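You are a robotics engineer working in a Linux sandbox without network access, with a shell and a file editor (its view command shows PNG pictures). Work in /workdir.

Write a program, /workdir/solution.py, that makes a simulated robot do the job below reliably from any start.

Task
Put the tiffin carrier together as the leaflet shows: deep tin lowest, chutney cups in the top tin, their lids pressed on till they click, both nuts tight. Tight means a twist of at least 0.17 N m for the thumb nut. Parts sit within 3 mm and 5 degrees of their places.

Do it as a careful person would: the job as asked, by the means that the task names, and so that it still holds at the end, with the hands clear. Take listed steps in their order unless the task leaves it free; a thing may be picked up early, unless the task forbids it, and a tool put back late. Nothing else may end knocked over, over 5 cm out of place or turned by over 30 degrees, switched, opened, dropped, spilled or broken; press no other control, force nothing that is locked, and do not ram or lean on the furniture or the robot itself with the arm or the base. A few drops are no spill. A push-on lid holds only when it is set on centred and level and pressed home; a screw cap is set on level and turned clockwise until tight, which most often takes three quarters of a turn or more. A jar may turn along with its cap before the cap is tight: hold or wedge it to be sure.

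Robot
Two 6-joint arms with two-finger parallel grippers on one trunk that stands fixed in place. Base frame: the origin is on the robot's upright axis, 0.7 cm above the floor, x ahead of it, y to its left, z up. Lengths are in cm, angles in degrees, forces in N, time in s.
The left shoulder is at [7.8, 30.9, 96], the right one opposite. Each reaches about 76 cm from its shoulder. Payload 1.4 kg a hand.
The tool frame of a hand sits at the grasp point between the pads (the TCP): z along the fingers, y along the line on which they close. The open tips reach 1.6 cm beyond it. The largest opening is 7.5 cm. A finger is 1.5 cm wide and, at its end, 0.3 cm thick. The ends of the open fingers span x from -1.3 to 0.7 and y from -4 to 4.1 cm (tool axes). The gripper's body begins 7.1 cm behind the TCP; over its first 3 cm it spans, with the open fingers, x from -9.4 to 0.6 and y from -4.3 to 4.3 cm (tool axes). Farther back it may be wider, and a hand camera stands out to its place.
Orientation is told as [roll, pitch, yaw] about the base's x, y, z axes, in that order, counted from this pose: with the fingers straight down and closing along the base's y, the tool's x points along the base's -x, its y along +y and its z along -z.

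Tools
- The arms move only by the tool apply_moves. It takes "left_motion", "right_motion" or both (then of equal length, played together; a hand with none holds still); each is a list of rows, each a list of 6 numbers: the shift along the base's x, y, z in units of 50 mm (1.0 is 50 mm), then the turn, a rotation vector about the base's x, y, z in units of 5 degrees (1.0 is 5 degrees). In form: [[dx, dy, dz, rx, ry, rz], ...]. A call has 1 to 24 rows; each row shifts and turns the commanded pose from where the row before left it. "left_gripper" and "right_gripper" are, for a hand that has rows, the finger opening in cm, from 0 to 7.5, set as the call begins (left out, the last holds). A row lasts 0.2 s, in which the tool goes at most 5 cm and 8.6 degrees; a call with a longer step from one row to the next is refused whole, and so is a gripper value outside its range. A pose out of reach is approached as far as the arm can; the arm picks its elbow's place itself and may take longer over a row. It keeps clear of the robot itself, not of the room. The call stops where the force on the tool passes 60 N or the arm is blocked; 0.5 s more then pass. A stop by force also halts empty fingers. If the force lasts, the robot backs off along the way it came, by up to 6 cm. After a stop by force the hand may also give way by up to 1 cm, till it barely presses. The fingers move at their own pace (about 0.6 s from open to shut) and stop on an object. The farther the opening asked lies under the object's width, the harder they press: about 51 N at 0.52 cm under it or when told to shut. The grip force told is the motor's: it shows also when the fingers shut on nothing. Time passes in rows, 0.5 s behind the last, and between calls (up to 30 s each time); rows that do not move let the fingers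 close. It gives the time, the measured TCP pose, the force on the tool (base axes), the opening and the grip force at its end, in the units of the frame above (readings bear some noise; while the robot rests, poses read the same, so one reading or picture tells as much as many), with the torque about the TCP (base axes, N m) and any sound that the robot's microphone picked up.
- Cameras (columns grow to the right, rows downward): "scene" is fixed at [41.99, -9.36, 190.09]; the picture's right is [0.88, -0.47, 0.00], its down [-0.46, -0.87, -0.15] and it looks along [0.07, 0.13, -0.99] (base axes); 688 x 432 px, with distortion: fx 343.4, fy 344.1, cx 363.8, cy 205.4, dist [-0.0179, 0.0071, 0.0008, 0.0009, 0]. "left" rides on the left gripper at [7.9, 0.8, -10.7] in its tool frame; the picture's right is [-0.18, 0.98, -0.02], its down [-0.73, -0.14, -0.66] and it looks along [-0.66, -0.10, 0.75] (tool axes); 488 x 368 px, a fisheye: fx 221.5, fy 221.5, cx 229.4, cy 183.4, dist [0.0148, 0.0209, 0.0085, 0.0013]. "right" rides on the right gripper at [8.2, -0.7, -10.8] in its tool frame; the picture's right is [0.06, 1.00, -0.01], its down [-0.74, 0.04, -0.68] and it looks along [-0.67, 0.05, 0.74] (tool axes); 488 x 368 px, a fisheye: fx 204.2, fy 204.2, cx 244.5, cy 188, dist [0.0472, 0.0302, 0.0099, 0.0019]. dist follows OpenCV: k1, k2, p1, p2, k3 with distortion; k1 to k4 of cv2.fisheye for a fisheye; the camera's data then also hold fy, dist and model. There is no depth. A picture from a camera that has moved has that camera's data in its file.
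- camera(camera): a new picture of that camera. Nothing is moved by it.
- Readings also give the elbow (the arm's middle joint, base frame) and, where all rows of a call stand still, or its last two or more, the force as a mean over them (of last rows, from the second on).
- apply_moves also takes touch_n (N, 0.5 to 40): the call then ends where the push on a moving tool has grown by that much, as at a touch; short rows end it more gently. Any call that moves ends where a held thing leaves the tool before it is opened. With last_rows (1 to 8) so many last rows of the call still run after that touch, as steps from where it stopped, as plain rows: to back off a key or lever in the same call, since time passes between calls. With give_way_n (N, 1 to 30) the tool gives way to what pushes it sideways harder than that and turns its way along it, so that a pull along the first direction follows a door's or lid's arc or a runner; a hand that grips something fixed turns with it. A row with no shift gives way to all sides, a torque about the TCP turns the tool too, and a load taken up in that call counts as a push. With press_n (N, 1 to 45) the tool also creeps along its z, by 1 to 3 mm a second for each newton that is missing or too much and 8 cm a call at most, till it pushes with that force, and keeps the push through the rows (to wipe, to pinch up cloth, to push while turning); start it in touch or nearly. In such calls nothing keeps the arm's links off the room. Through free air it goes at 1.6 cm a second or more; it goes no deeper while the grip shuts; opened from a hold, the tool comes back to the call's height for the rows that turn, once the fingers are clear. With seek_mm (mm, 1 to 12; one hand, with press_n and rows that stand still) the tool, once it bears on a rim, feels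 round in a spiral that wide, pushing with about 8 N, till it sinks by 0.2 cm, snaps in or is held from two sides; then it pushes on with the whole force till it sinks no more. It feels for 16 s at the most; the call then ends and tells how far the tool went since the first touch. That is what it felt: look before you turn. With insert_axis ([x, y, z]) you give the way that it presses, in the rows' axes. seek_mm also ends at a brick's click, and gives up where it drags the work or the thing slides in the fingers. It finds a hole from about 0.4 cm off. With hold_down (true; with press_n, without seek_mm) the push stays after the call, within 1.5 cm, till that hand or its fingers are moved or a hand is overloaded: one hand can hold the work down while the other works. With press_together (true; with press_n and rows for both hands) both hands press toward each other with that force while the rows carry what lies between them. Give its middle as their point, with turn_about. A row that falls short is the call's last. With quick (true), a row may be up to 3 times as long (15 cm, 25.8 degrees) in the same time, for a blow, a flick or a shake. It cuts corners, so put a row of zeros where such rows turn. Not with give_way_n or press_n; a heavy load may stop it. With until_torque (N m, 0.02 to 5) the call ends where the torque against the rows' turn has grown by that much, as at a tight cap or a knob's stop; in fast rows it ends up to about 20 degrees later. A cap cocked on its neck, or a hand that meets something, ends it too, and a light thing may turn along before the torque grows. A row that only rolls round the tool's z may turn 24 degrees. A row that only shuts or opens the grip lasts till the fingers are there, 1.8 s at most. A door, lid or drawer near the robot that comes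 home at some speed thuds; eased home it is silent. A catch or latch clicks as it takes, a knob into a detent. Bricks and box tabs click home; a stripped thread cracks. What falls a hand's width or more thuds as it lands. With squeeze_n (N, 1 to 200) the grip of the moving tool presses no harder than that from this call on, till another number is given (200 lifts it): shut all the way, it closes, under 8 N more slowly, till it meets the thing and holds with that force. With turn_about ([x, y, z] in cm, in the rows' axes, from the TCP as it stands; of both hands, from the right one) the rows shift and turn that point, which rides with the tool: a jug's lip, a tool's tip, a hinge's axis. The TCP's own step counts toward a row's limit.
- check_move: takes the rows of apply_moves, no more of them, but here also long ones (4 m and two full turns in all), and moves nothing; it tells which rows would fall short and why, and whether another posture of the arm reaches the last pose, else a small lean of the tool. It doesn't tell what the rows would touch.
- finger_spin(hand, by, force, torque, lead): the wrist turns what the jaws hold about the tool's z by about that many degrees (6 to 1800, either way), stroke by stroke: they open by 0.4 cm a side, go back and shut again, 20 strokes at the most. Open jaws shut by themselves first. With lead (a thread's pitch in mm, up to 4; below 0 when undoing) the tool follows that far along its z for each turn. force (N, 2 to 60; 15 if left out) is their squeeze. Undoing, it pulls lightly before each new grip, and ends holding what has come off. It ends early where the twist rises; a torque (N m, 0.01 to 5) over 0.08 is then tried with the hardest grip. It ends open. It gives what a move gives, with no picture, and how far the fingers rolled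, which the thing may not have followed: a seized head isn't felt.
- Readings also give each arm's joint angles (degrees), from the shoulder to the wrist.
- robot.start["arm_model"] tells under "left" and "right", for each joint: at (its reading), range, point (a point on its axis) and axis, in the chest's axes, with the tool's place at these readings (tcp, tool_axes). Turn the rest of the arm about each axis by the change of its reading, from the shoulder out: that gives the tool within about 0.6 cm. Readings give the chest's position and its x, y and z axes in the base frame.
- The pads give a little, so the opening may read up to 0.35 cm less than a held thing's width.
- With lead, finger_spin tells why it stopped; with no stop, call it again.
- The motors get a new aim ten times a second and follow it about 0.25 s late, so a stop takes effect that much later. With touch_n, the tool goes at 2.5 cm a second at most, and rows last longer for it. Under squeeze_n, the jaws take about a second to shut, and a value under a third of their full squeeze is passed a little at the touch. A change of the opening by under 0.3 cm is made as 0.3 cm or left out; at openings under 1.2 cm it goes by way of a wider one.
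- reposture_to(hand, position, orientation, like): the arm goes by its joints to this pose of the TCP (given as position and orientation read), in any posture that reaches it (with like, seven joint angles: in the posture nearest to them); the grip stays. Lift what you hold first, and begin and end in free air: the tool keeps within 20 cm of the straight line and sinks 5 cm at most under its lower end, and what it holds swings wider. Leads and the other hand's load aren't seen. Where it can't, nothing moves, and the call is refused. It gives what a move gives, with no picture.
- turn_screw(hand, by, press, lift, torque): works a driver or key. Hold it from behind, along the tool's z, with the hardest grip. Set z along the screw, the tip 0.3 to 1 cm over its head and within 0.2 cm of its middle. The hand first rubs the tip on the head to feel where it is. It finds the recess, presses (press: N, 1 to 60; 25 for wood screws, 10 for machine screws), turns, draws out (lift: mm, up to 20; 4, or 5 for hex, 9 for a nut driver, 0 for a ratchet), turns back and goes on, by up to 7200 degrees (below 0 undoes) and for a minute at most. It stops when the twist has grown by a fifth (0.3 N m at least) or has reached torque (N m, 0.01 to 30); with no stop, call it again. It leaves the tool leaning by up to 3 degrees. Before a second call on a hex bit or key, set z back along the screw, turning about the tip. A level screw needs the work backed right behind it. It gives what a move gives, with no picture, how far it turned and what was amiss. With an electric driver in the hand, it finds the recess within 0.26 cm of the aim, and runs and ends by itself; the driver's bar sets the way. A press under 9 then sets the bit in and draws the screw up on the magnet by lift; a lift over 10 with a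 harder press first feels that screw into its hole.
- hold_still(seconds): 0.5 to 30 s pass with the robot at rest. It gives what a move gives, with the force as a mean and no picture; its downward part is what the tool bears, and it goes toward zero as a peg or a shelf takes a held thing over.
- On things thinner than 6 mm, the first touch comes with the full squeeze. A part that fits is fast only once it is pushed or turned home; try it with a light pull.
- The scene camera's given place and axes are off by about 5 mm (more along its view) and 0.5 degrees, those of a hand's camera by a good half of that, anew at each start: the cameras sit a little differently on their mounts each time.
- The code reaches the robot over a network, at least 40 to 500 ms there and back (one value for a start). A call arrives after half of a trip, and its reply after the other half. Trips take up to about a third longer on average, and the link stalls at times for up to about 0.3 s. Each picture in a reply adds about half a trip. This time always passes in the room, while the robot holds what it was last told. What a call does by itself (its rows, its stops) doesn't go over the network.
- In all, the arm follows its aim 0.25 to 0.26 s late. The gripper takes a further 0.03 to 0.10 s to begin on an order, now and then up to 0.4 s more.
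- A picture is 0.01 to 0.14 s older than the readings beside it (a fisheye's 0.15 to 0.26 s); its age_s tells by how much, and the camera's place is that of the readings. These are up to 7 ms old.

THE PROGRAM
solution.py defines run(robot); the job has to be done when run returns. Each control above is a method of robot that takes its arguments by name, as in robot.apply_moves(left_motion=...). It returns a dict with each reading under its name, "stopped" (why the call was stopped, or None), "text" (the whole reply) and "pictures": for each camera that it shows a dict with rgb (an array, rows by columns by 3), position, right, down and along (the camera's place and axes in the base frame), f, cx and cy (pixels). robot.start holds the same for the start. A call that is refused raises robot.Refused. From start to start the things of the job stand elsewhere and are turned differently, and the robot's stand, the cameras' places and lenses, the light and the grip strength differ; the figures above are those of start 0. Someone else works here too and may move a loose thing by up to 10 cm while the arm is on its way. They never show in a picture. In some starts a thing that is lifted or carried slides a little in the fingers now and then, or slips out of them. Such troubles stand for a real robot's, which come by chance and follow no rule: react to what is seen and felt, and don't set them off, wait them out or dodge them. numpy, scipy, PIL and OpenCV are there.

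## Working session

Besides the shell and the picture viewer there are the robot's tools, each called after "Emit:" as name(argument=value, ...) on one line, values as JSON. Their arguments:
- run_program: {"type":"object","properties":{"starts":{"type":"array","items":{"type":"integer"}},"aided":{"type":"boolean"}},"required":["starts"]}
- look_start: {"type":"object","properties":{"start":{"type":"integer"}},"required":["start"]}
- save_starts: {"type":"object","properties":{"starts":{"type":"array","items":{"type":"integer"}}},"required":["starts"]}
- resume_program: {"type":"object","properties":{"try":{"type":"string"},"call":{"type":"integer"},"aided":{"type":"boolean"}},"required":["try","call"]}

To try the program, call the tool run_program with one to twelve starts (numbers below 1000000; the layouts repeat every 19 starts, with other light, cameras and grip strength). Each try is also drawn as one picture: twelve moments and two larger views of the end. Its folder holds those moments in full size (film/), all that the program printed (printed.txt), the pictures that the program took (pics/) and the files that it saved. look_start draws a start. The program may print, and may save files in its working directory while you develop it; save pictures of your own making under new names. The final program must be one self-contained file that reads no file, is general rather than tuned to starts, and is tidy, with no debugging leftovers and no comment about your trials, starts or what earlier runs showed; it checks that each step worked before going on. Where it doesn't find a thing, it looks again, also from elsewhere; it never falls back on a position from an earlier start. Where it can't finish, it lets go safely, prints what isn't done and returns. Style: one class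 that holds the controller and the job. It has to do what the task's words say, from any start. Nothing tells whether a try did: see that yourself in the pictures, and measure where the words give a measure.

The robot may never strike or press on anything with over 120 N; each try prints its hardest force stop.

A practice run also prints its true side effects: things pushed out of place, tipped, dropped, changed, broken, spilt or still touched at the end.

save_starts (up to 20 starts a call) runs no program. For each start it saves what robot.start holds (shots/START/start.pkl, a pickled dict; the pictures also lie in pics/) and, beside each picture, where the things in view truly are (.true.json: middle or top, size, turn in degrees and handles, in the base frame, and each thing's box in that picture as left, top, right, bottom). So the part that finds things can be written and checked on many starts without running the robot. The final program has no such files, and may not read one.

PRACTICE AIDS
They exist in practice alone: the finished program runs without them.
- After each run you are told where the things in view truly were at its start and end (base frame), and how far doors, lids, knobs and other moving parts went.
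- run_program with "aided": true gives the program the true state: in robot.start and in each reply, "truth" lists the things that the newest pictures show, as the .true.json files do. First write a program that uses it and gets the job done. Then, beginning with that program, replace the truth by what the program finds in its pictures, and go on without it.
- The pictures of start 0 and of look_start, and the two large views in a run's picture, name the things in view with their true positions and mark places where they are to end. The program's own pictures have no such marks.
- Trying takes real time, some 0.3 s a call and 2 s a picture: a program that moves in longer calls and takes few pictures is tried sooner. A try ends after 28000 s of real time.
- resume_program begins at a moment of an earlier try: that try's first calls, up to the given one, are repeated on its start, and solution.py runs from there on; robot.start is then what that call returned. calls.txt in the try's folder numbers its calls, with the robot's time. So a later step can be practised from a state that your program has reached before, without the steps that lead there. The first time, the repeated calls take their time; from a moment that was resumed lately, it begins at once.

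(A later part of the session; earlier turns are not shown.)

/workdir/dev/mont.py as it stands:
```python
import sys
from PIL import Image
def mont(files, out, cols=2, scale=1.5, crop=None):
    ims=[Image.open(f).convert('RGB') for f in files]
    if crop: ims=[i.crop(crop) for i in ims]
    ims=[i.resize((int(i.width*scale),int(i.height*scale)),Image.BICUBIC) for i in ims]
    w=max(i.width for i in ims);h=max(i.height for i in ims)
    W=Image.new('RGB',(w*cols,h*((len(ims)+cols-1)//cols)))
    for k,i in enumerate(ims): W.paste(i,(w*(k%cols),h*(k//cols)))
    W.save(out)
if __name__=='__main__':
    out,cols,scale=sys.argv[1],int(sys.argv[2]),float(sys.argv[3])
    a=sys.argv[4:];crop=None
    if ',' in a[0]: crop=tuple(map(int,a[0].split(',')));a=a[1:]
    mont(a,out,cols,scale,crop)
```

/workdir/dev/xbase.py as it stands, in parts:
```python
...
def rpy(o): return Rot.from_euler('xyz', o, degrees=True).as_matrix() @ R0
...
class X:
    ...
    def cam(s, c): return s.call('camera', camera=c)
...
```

View /workdir/v/a.png

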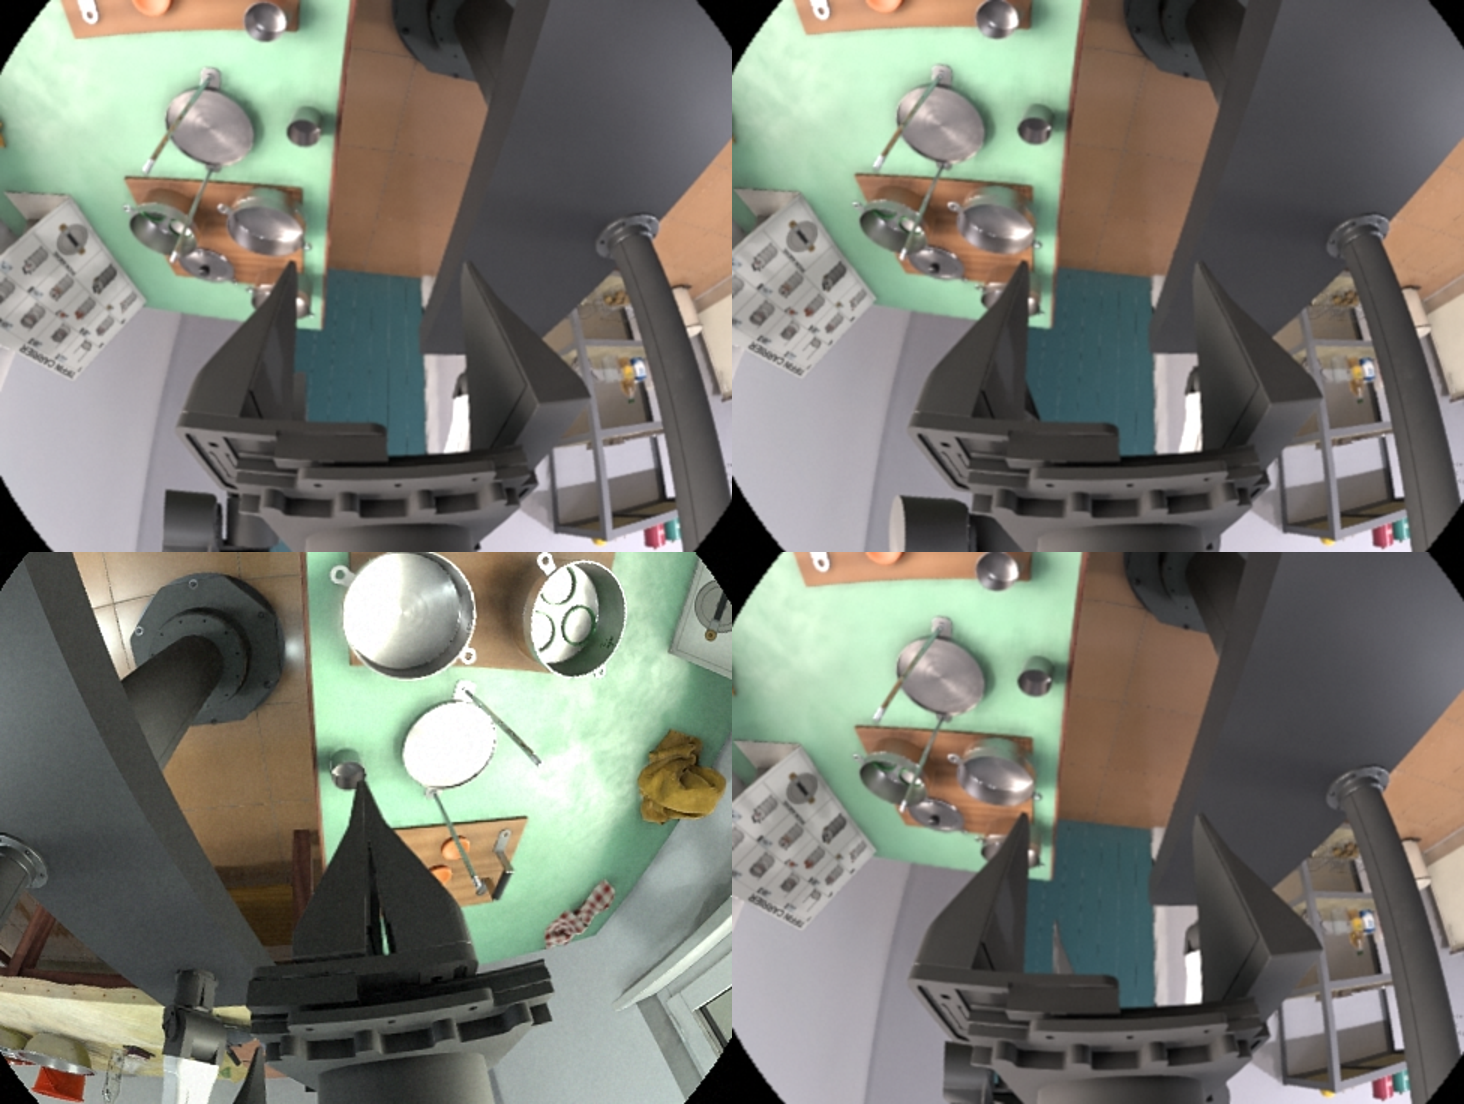

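View /workdir/v/b.png

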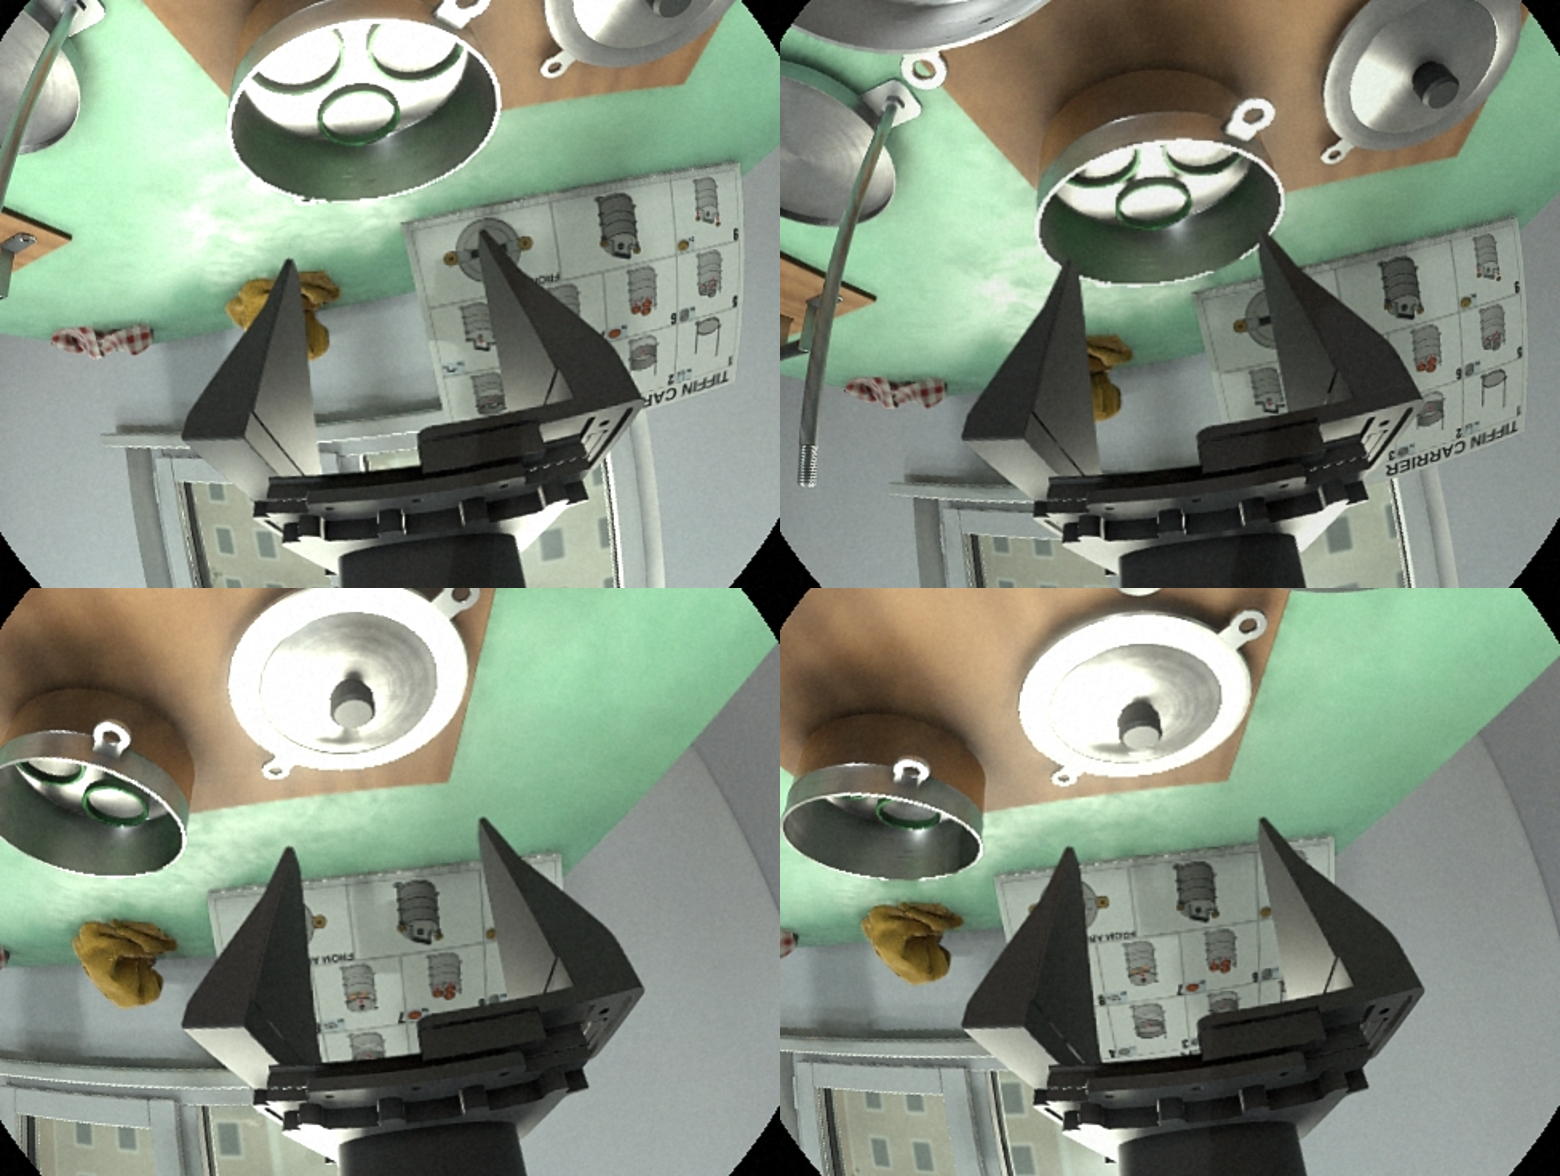

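```bash
cd /workdir; P=runs/004_start2/pics; python3 dev/mont.py v/a.png 3 1.7 90,0,390,240 $P/057_right.png $P/061_right.png $P/066_right.png $P/071_right.png $P/075_right.png $P/080_right.png $P/085_right.png $P/090_right.png $P/031_left.png;  python3 dev/mont.py v/b.png 2 1.6 $P/095_right.png $P/097_right.png $P/100_right.png $P/019_scene.png
```

```text
(no output)
```

View /workdir/v/a.png

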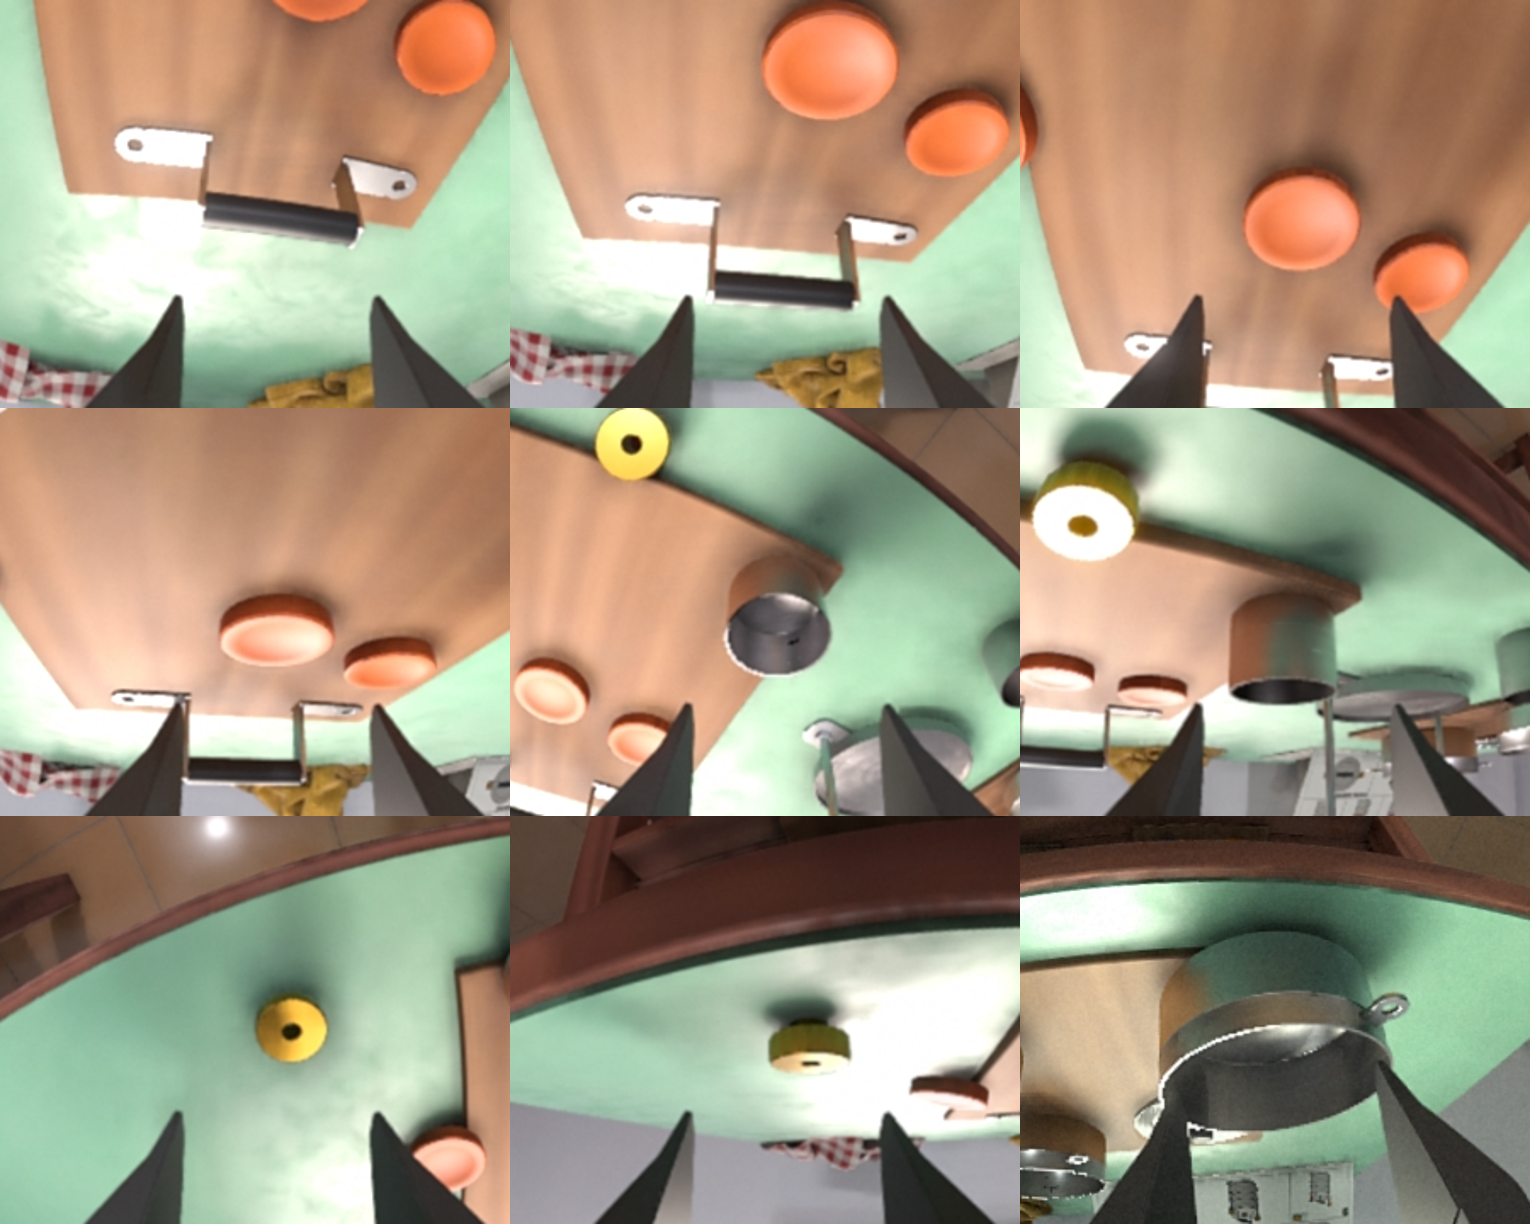

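View /workdir/v/b.png

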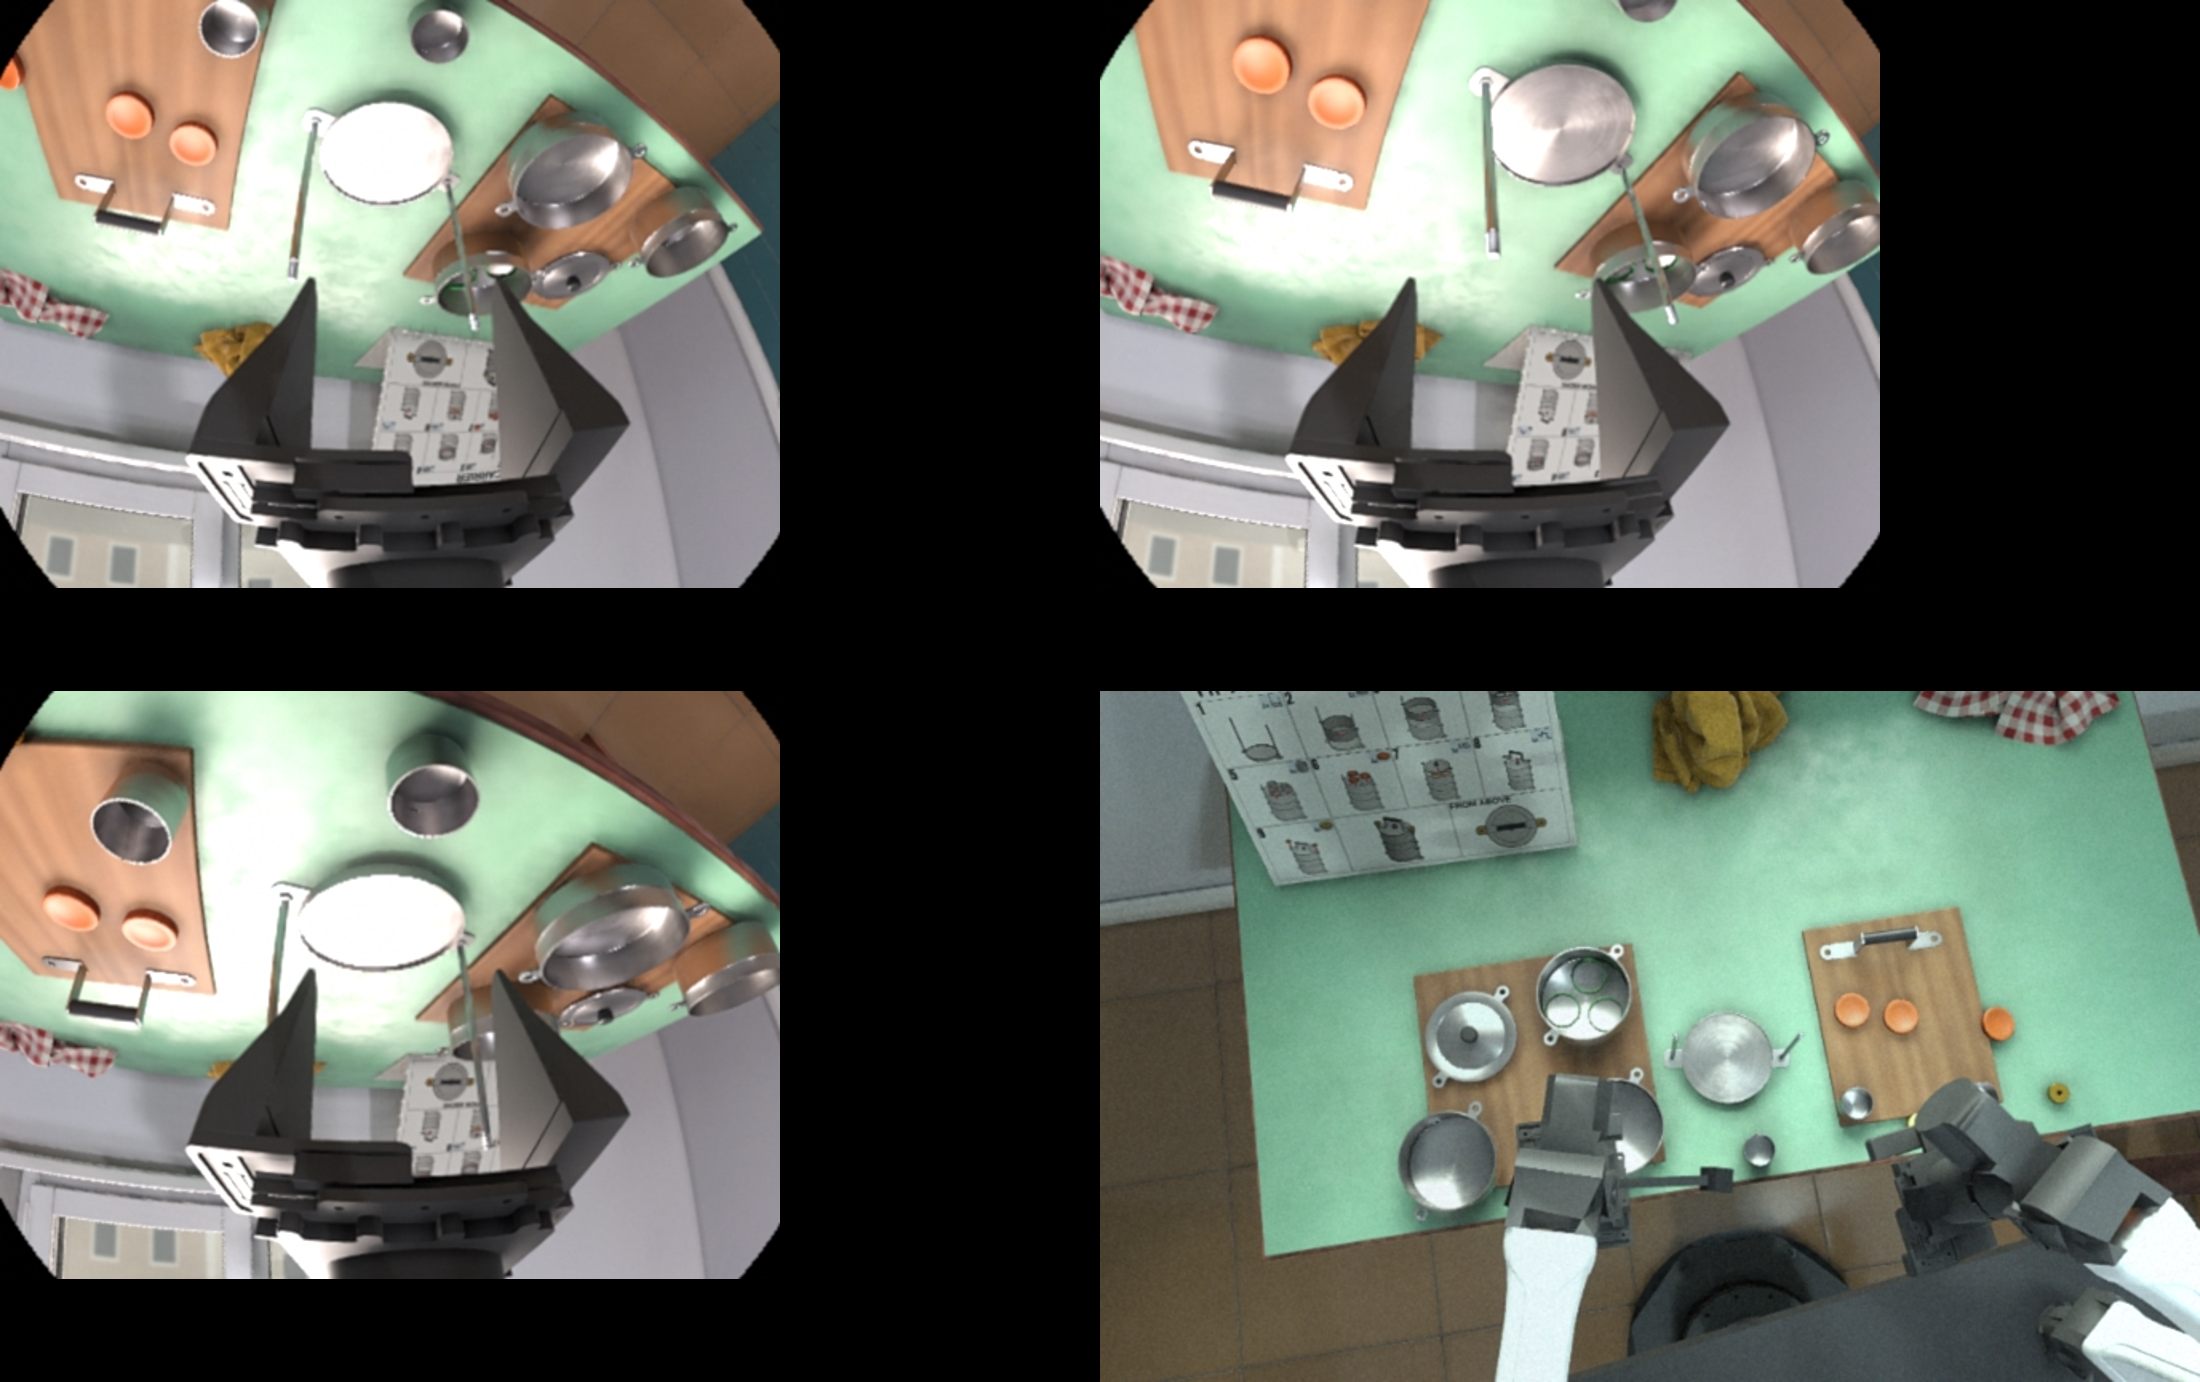

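```bash
cd /workdir/dev; cat > vis0.py <<'EOF'
import numpy as np, cv2, pickle, json
from scipy.spatial.transform import Rotation as Rot
from kin import *
class Cam:
    def __init__(s, p):
        s.rgb = p['rgb']; s.f = np.array([p['f'], p['fy']]); s.c = np.array([p['cx'], p['cy']]); s.k = np.array(p['dist'], float)
        s.fish = p['model'] == 'fisheye'
        R = np.array([p['right'], p['down'], p['along']], float).T
        u, _, v = np.linalg.svd(R); s.R = u @ v; s.t = np.array(p['position'], float)
    def pix(s, X):
        k = s.k
        if s.fish:
            r = np.hypot(X[..., 0], X[..., 1]) + 1e-9; th = np.arctan2(r, X[..., 2]); t2 = th * th
            d = th * (1 + t2 * (k[0] + t2 * (k[1] + t2 * (k[2] + t2 * k[3]))))
            return X[..., :2] * (d / r)[..., None] * s.f + s.c
        x = X[..., 0] / X[..., 2]; y = X[..., 1] / X[..., 2]; r2 = x * x + y * y
        g = 1 + r2 * (k[0] + r2 * (k[1] + r2 * k[4]))
        return np.stack([x * g + 2 * k[2] * x * y + k[3] * (r2 + 2 * x * x), y * g + k[2] * (r2 + 2 * y * y) + 2 * k[3] * x * y], -1) * s.f + s.c
    def proj(s, X): return s.pix((np.asarray(X, float) - s.t) @ s.R)
    def ray(s, uv):
        uv = np.asarray(uv, float); m = (uv - s.c) / s.f; k = s.k
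        if s.fish:
            d = np.linalg.norm(m, axis=-1) + 1e-9; th = d.copy()
            for _ in range(20):
                t2 = th * th; th = th - (th * (1 + t2 * (k[0] + t2 * (k[1] + t2 * (k[2] + t2 * k[3])))) - d) / (1 + t2 * (3 * k[0] + t2 * (5 * k[1] + t2 * (7 * k[2] + 9 * t2 * k[3]))))
            X = np.concatenate([m * (np.sin(th) / d)[..., None], np.cos(th)[..., None]], -1)
        else:
            X = np.concatenate([m, np.ones(m.shape[:-1] + (1,))], -1)
            for _ in range(10): X[..., :2] += (uv - s.pix(X)) / s.f
            X /= np.linalg.norm(X, axis=-1)[..., None]
        return X @ s.R.T
    def hit(s, uv, z):
        d = s.ray(uv); return s.t + d * ((z - s.t[2]) / d[..., 2])[..., None]
def circ(c, r, n=60):
    a = np.linspace(0, 2 * np.pi, n, endpoint=False); return np.array(c) + r * np.c_[np.cos(a), np.sin(a), 0 * a]
def draw(im, uv, sc, col=(255, 0, 255), r=1):
    for p in uv:
        if np.all(np.abs(p) < 3000): cv2.circle(im, tuple(np.round((p + .5) * sc - .5).astype(int)), r, col, -1)
def big(rgb, sc): return cv2.resize(rgb, None, fx=sc, fy=sc, interpolation=cv2.INTER_CUBIC)
def save(name, ims, cols=2):
    h = max(i.shape[0] for i in ims); w = max(i.shape[1] for i in ims); W = np.zeros((h * ((len(ims) + cols - 1) // cols), w * cols, 3), np.uint8)
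    for k, i in enumerate(ims): W[h * (k // cols):h * (k // cols) + i.shape[0], w * (k % cols):w * (k % cols) + i.shape[1]] = i
    cv2.imwrite(name, W[..., ::-1])
def pics(run):
    L = pickle.load(open(f'/workdir/runs/{run}/log.pkl', 'rb')); out = {}; last = None
    for i, (n, kw, r) in enumerate(L):
        if 'left_position' in r: last = r
        if n == 'camera':
            for c, p in r['pictures'].items(): out[i] = (c, p, last, r.get('truth'))
    return L, out
EOF
cat > t1.py <<'EOF'
from vis0 import *
L,P=pics('004_start2'); T=L[0][2]['truth']
print([(i,v[0]) for i,v in P.items()])
ims=[]
for i in [k for k,v in P.items() if v[0]!='scene'][::4][:6]:
    c,p,last,_=P[i]; cam=Cam(p); im=big(cam.rgb,1.5)
    for t in T:
        if 'board' in t['name'] or 'handle' in t['name']: continue
        z=t['foot_top_z'][1]
        if 'frame' in t['name']:
            a=np.radians(t['yaw']); z=t['foot_top_z'][0]+.8
            for sg in (1,-1): draw(im,cam.proj(np.array([[t['centre'][0]+sg*7.1*np.cos(a),t['centre'][1]+sg*7.1*np.sin(a),zz] for zz in np.linspace(*t['foot_top_z'],20)])),1.5)
        draw(im,cam.proj(circ([*t['centre'][:2],z],t['size'][1]/2,40)),1.5)
    ims.append(im)
save('../v/a.png',ims)
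EOF
python3 t1.py
```

```text
[(3, 'right'), (4, 'scene'), (6, 'right'), (8, 'right'), (9, 'left'), (11, 'right'), (12, 'left'), (15, 'right'), (16, 'scene'), (22, 'left'), (26, 'left'), (30, 'left'), (34, 'left'), (38, 'left'), (42, 'left'), (48, 'right'), (52, 'right'), (56, 'right'), (60, 'right'), (64, 'right'), (68, 'right'), (72, 'right'), (76, 'right'), (80, 'right'), (82, 'right'), (85, 'right')]
```

View /workdir/v/a.png

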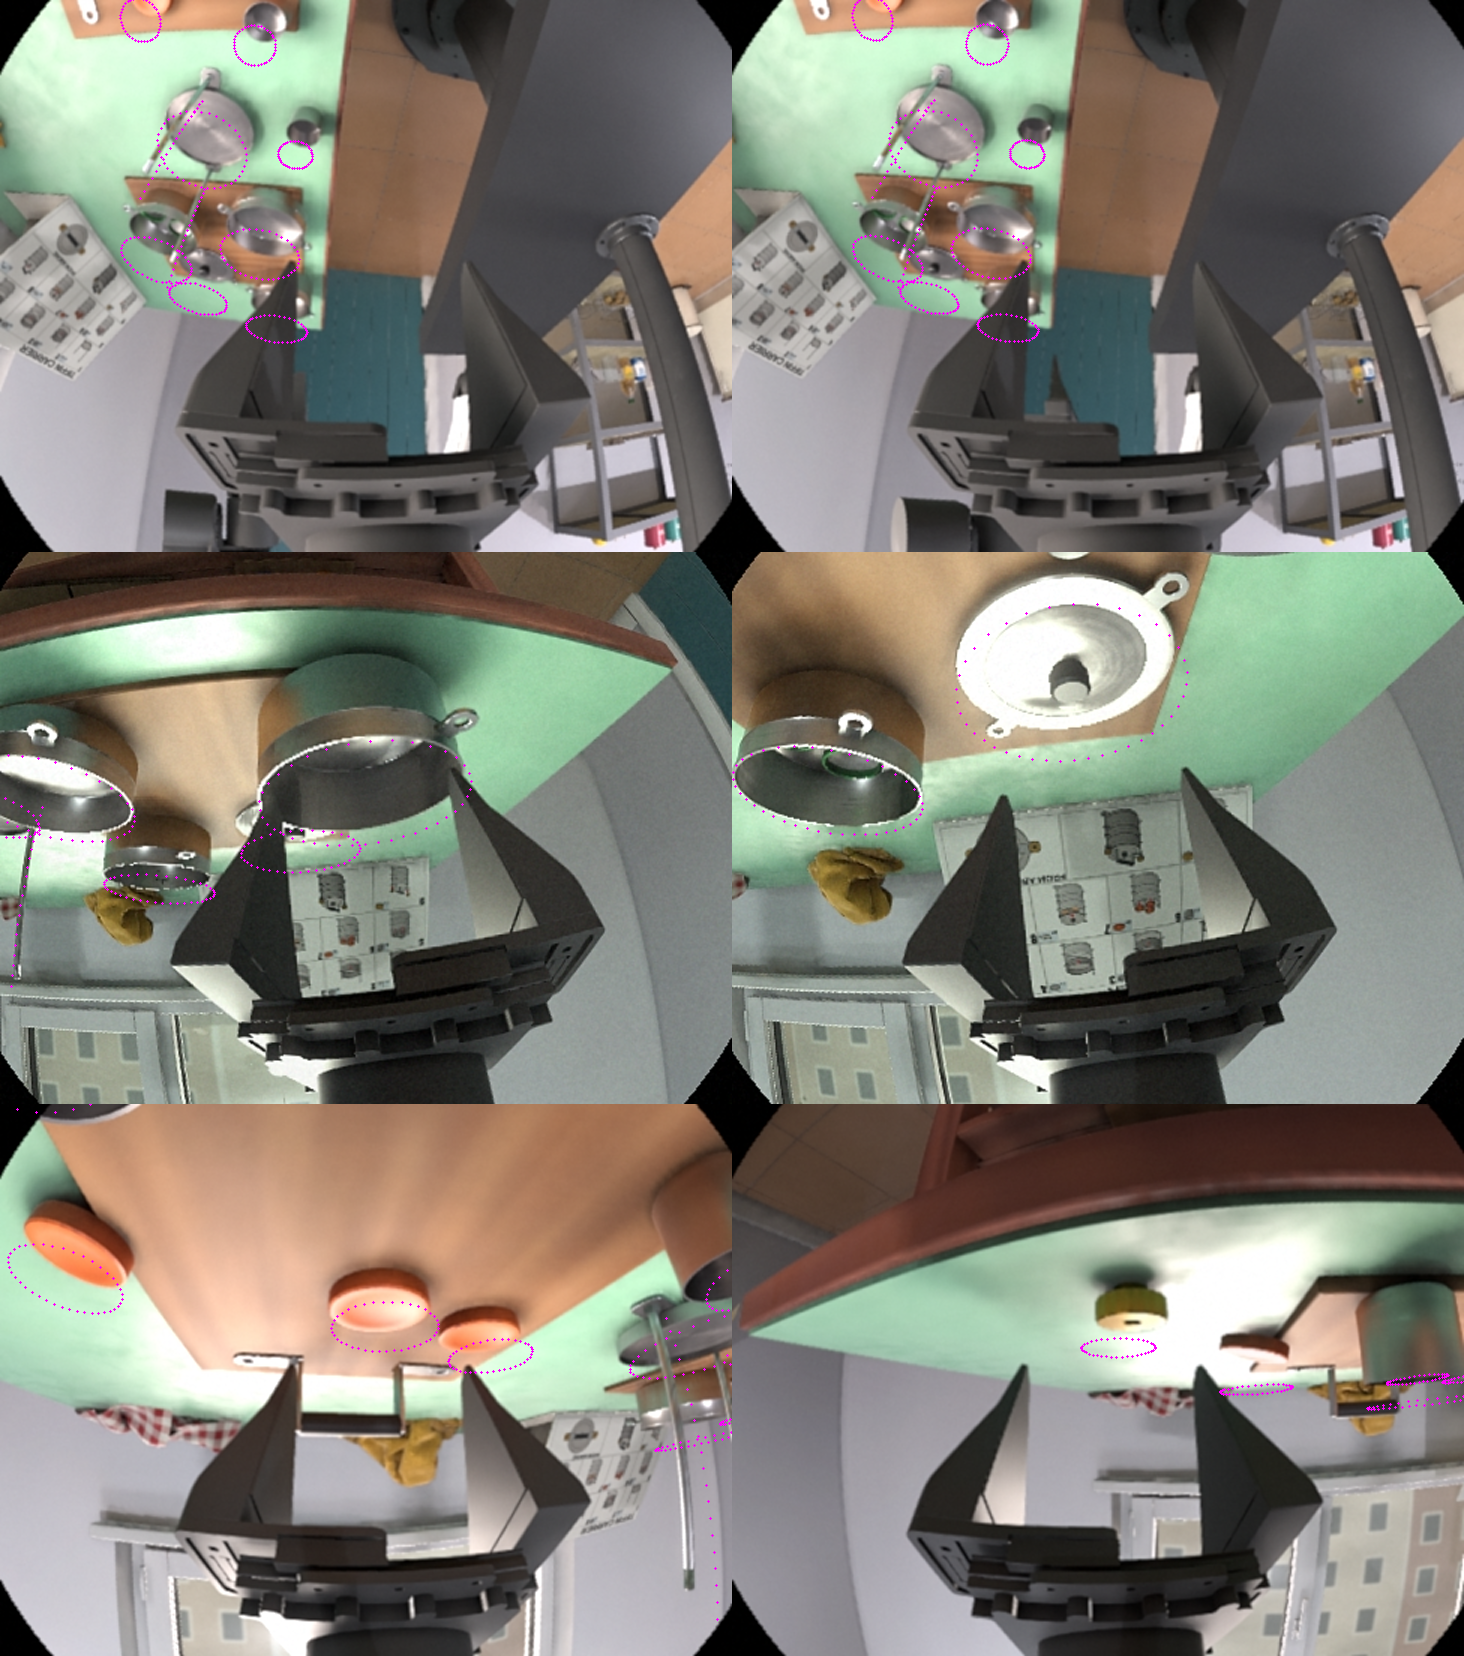

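```bash
cd /workdir/dev; cat > fit0.py <<'EOF'
from vis0 import *
from scipy.optimize import least_squares
def prep(cam):
    g = cam.rgb.astype(np.float32)
    cam.im = cv2.GaussianBlur(g, (0, 0), 0.7)
    cam.ok = np.ones(g.shape[:2], np.uint8)
    if cam.fish:
        yy, xx = np.mgrid[:g.shape[0], :g.shape[1]]
        cam.ok[cv2.dilate((g.max(2) < 6).astype(np.uint8), np.ones((7, 7))) > 0] = 0
def samp(im, uv):
    sh = uv.shape[:-1]; m = uv.reshape(-1, uv.shape[-2], 2).astype(np.float32)
    return cv2.remap(im, m[..., 0], m[..., 1], cv2.INTER_LINEAR, borderMode=cv2.BORDER_REPLICATE).reshape(*sh, -1)
def response(cam, uv, nrm, w, kind):
    d = np.arange(-w - 2, w + 2.01, .5); tan = nrm[:, ::-1] * [1, -1]
    pr = sum(samp(cam.im, uv[:, None] + d[None, :, None] * nrm[:, None] + o * tan[:, None]) for o in (-1, 0, 1)) / 3
    step = np.linalg.norm(pr[:, 5:-3] - pr[:, 3:-5], axis=-1) / 1.7
    l = pr.mean(-1); ridge = np.minimum(l[:, 4:-4] - l[:, :-8], l[:, 4:-4] - l[:, 8:]).clip(0) * .5 + .5 * (l[:, 4:-4] - .5 * (l[:, :-8] + l[:, 8:])).clip(0)
    return d[4:-4], np.where(kind[:, None] == 1, ridge, step)
def inside(cam, uv):
    h, w = cam.ok.shape; i = np.round(uv).astype(int)
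    m = (i[:, 0] > 2) & (i[:, 0] < w - 3) & (i[:, 1] > 2) & (i[:, 1] < h - 3)
    return m & (cam.ok[i[:, 1].clip(0, h - 1), i[:, 0].clip(0, w - 1)] > 0)
def match(cam, X, Xt, kind, w):
    uv = cam.pix(X); t = cam.pix(Xt) - uv; t /= np.linalg.norm(t, axis=1)[:, None] + 1e-9; n = t[:, ::-1] * [1, -1]
    d, r = response(cam, uv, n, w, kind)
    pk = np.zeros_like(r); pk[:, 1:-1] = np.where((r[:, 1:-1] >= r[:, :-2]) & (r[:, 1:-1] > r[:, 2:]), r[:, 1:-1], 0)
    j = (np.sqrt(pk) * np.exp(-.5 * (d / (.7 * w)) ** 2)).argmax(1).clip(1, len(d) - 2); i = np.arange(len(j))
    a, b, c = r[i, j - 1], r[i, j], r[i, j + 1]
    off = d[j] + .5 * (.5 * (a - c) / np.minimum(a - 2 * b + c, -1e-6)).clip(-1, 1)
    wt = (pk[i, j] / 15).clip(0, 1) * (pk[i, j] > 4) * inside(cam, uv)
    return uv + n * off[:, None], n, wt
def solve(views, model, p, sig, widths=(8, 5, 3, 2, 2), p0=None):
    """model(p) -> per view (X, Xt, kind, vis) in camera axes"""
    p = np.array(p, float); p0 = p.copy() if p0 is None else p0; sig = np.array(sig, float); free = np.flatnonzero(sig > 0)
    for w in widths:
        M = []
        for cam, (X, Xt, kind, vis) in zip(views, model(p)):
            q, n, wt = match(cam, X, Xt, kind, w); M.append((q, n, wt * vis))
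        W = np.concatenate([m[2] for m in M])
        def res(p): return np.concatenate([((cam.pix(m[0]) - q) * n).sum(1) for cam, m, (q, n, wt) in zip(views, model(p), M)])
        r = res(p); J = np.stack([(res(p + 1e-3 * np.eye(len(p))[k]) - r) / 1e-3 for k in free], 1); dp = np.zeros(len(free))
        for it in range(10):
            e = r + J @ dp; ww = W / (1 + (e / max(.4, w * .5 ** (1 + it / 3))) ** 2) ** 2 if it else W / (1 + (e / w) ** 2)
            H = (J * ww[:, None]).T @ J + np.diag(1 / sig[free] ** 2)
            dp = -np.linalg.solve(H, J.T @ (ww * r) + (p - p0)[free] / sig[free] ** 2)
        p[free] += dp
    return p, r + J @ dp, W, np.linalg.inv(H)
def ring(c, r, n, kind=0, R=np.eye(3)):
    a = np.linspace(0, 2 * np.pi, n, endpoint=False)
    f = lambda a: np.array(c) + r * np.c_[np.cos(a), np.sin(a), 0 * a] @ R.T
    return f(a), f(a + .01), np.full(n, kind)
def cat(parts): return [np.concatenate(x) for x in zip(*parts)]
def corrected(cam, p):
    return cam.R @ Rot.from_rotvec(np.radians(p[:3])).as_matrix(), cam.t + cam.R @ p[3:6]
def fingermask(cam):
    g = cv2.GaussianBlur(cam.rgb, (0, 0), 1).astype(int); cam.ok[255:] = 0
    for sg in (-1, 1):
        pass
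EOF
cat > t2.py <<'EOF'
from fit0 import *
import sys
run=sys.argv[1]
L,P=pics(run); T=L[0][2]['truth']
S=T[0]['size'][0]/16
def world(eye):
    parts=[]
    for t in T:
        c=t['centre']; z=t['foot_top_z'][1]; r=t['size'][1]/2
        if t['tilt']>0: continue
        if t['name'].endswith('tin'): parts.append(ring([c[0],c[1],z],r-.07,60,1))
        if t['name']=='chutney cup': parts.append(ring([c[0],c[1],z],r-.06,30,1))
        if t['name'] in('cup lid','thumb nut'):
            for zz,sg in ((z,1),(z-.85,-1)):
                X,Xt,k=ring([c[0],c[1],zz],r,30,0); parts.append((X,Xt,k))
        if t['name']=='tiffin frame':
            a=np.radians(t['yaw']); z0=t['foot_top_z'][0]
            for sg in (1,-1):
                b=np.array([c[0]+sg*6.9*S*np.cos(a),c[1]+sg*6.9*S*np.sin(a),0]); v=np.cross(b-eye,[0,0,1]); v*=.28*S/np.linalg.norm(v)
                for e in (1,-1):
                    X=b+e*v+np.outer(np.linspace(z0+2,z,25),[0,0,1]); parts.append((X,X+[0,0,.01],np.zeros(25,int)))
            parts.append(ring([c[0],c[1],z0+1.0],r-.05,50,0))
    return cat(parts)
out={};ims=[]
for i,(c,p,last,_) in P.items():
    if c=='scene': continue
    cam=Cam(p); prep(cam); cam.ok[270:]=0
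    X,Xt,kind=world(cam.t)
    def model(p):
        R,t=corrected(cam,p); return [((X-t)@R,(Xt-t)@R,kind,np.ones(len(X)))]
    best=None
    for rx in np.arange(-8,8.1,.5):
        for rz in np.arange(-4,4.1,2):
            for ry in np.arange(-4,4.1,.75):
                A,At,k,_=model(np.array([rx,ry,rz,0,0,0]))[0]; A=A[::3];At=At[::3]
                uv=cam.pix(A); t=cam.pix(At)-uv; t/=np.linalg.norm(t,axis=1)[:,None]; n=t[:,::-1]*[1,-1]
                d,r=response(cam,uv,n,1.5,k[::3]); sc=(r.max(1).clip(0,30)*inside(cam,uv)).sum()
                if best is None or sc>best[0]: best=(sc,rx,ry,rz)
    q,e,W,C=solve([cam],model,[*best[1:],0,0,0],[3,3,3,1,1,1],(8,6,4,3,2,2))
    R,t=corrected(cam,q); Rt=rpy(last[c+'_orientation']); pt=np.array(last[c+'_position'])
    dR=R@cam.R.T; tcp=t+dR@(pt-cam.t)
    print(i,c,'rot(tool)',np.degrees(Rt.T@Rot.from_matrix(dR).as_rotvec()).round(1),'dtcp(tool)',(Rt.T@(tcp-pt)).round(2),'world',(tcp-pt).round(2),'n',int((W*(np.abs(e)<1)).sum()),np.round(last[c+'_joint angles']).astype(int))
    out[i]=(R,t); im=big(cam.rgb,1); draw(im,cam.pix(model(q)[0][0]),1,r=0); ims.append(im)
pickle.dump(out,open(f'/workdir/runs/{run}/poses.pkl','wb'))
save('../v/a.png',ims[6:18],3)
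EOF
time python3 t2.py 004_start2
```

```text
3 right rot(tool) [ 2.8 -3.  -1.3] dtcp(tool) [-0.54  0.38  0.06] world [-0.38  0.53  0.13] n 209 [ 31  -8   0 100  78  73 -57]
6 right rot(tool) [ 2.8 -3.  -1.6] dtcp(tool) [-0.66  0.51  0.07] world [-0.5   0.64  0.16] n 201 [ 31  -8   0 100  78  73 -58]
8 right rot(tool) [ 2.8 -3.  -1.6] dtcp(tool) [-0.68  0.53  0.05] world [-0.53  0.66  0.18] n 205 [ 31  -8   0 100  78  73 -58]
9 left rot(tool) [-3.4 -0.1 -0.3] dtcp(tool) [-0.81 -0.18  0.07] world [-0.18 -0.82 -0.07] n 309 [ 39  27   0  67  87  90 -51]
11 right rot(tool) [ 2.8 -3.  -1.6] dtcp(tool) [-0.67  0.53  0.04] world [-0.52  0.64  0.19] n 204 [ 31  -8   0 100  78  73 -58]
12 left rot(tool) [-3.9 -1.3 -0.4] dtcp(tool) [-0.34 -0.38  0.15] world [-0.38 -0.34 -0.15] n 338 [ 39  27   0  67  87  90 -51]
15 right rot(tool) [ 2.8 -3.  -1.5] dtcp(tool) [-0.7   0.54  0.05] world [-0.54  0.68  0.19] n 201 [ 31  -8   0 100  78  73 -58]
22 left rot(tool) [-1.4 -3.5 -0.1] dtcp(tool) [ 0.33  0.04 -0.34] world [-0.39  0.    0.28] n 117 [-6 36  0 86 48 90  0]
26 left rot(tool) [-0.8 -3.8 -0.1] dtcp(tool) [ 0.07  0.06 -0.38] world [-0.23  0.04  0.31] n 171 [ -6  10   0 130  14  90   0]
30 left rot(tool) [-1.7 -3.2 -0.6] dtcp(tool) [ 0.14 -0.37 -0.43] world [-0.44 -0.25  0.3 ] n 85 [18 57  0 49 43 90  0]
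34 left rot(tool) [-1.8 -3.3  0.2] dtcp(tool) [ 0.21 -0.37 -0.14] world [-0.35 -0.27  0.05] n 106 [18 59  0 49 49 90  0]
38 left rot(tool) [-0.9 -3.5  1.7] dtcp(tool) [-0.4   0.26 -0.1 ] world [0.34 0.25 0.24] n 44 [ 2 59  0 46 52 90  0]
42 left rot(tool) [-0.4 -3.6  1.6] dtcp(tool) [-0.38 -0.06 -0.3 ] world [ 0.19 -0.07  0.44] n 52 [ 2 46  0 74 31 90  0]
48 right rot(tool) [-0.3 -0.3 -0.2] dtcp(tool) [-0.11 -0.16 -0.64] world [-0.12 -0.17  0.63] n 51 [ 2 51  0 63 46 90  0]
52 right rot(tool) [-0.4 -0.2 -0.4] dtcp(tool) [ 0.27 -0.13 -0.29] world [-0.38 -0.14  0.12] n 57 [ 2 36  0 99 15 90  0]
56 right rot(tool) [-0.4 -0.6  0.6] dtcp(tool) [ 0.45 -0.04 -0.08] world [-0.45 -0.07 -0.  ] n 69 [ 3 46  0 85 39 90  0]
60 right rot(tool) [-0.4 -3.5 -1. ] dtcp(tool) [-0.08  0.22 -1.29] world [-0.69  0.19  1.1 ] n 127 [  3  28   0 124  -7  90   0]
64 right rot(tool) [-1.1 -3.9 -0.4] dtcp(tool) [ 0.21  0.53 -0.51] world [-0.47  0.39  0.46] n 175 [ 21  30   0 108  32  90   0]
68 right rot(tool) [-1.2 -3.3 -1. ] dtcp(tool) [-0.31  0.55 -1.16] world [-0.67  0.33  1.09] n 177 [ 21  16   0 147 -24  90   0]
72 right rot(tool) [-1.8 -4.1 -0.7] dtcp(tool) [ 0.1  -0.42 -0.4 ] world [-0.29 -0.32  0.4 ] n 114 [-28  35   0 108  37  90   0]
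76 right rot(tool) [-4.5  8.6  1.5] dtcp(tool) [1.7  0.45 0.24] world [-0.69  0.88 -1.37] n 56 [-28  19   0 159 -43  90   0]
80 right rot(tool) [-2.  -2.8 -0.2] dtcp(tool) [ 0.27  1.   -0.7 ] world [-0.73  0.83  0.58] n 316 [34 22  0 84 54 96 18]
82 right rot(tool) [-1.5 -2.3 -0.2] dtcp(tool) [-0.12  0.81 -0.6 ] world [-0.3   0.76  0.6 ] n 259 [26 30  0 77 53 94 10]
85 right rot(tool) [-2.1 -2.1  0.1] dtcp(tool) [ 0.22  0.95 -0.64] world [-0.63  0.85  0.49] n 235 [ 38  26   0 106  26 101  25]
real	0m22.731s
user	0m22.786s
sys	0m0.108s
```

```bash
cd /workdir/dev; cat > t3.py <<'EOF'
from vis0 import *
import cv2
def crop(f,x,y,w,h,sc):
    im=cv2.imread('/workdir/runs/'+f)[...,::-1]; return big(np.ascontiguousarray(im[y:y+h,x:x+w]),sc)
save('../v/a.png',[crop('004_start2/pics/031_left.png',240,60,100,80,5),crop('004_start2/pics/040_left.png',30,10,100,80,5),crop('004_start2/pics/040_left.png',0,245,100,80,5),
crop('004_start2/pics/049_left.png',225,0,100,80,5),crop('004_start2/pics/049_left.png',175,45,100,80,5),crop('004_start2/pics/057_right.png',145,60,100,80,5),
crop('004_start2/pics/097_right.png',215,25,100,80,5),crop('004_start2/pics/100_right.png',160,95,100,80,5),crop('004_start2/pics/090_right.png',215,95,100,80,5)],3)
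EOF
python3 t3.py
```

```text
(no output)
```

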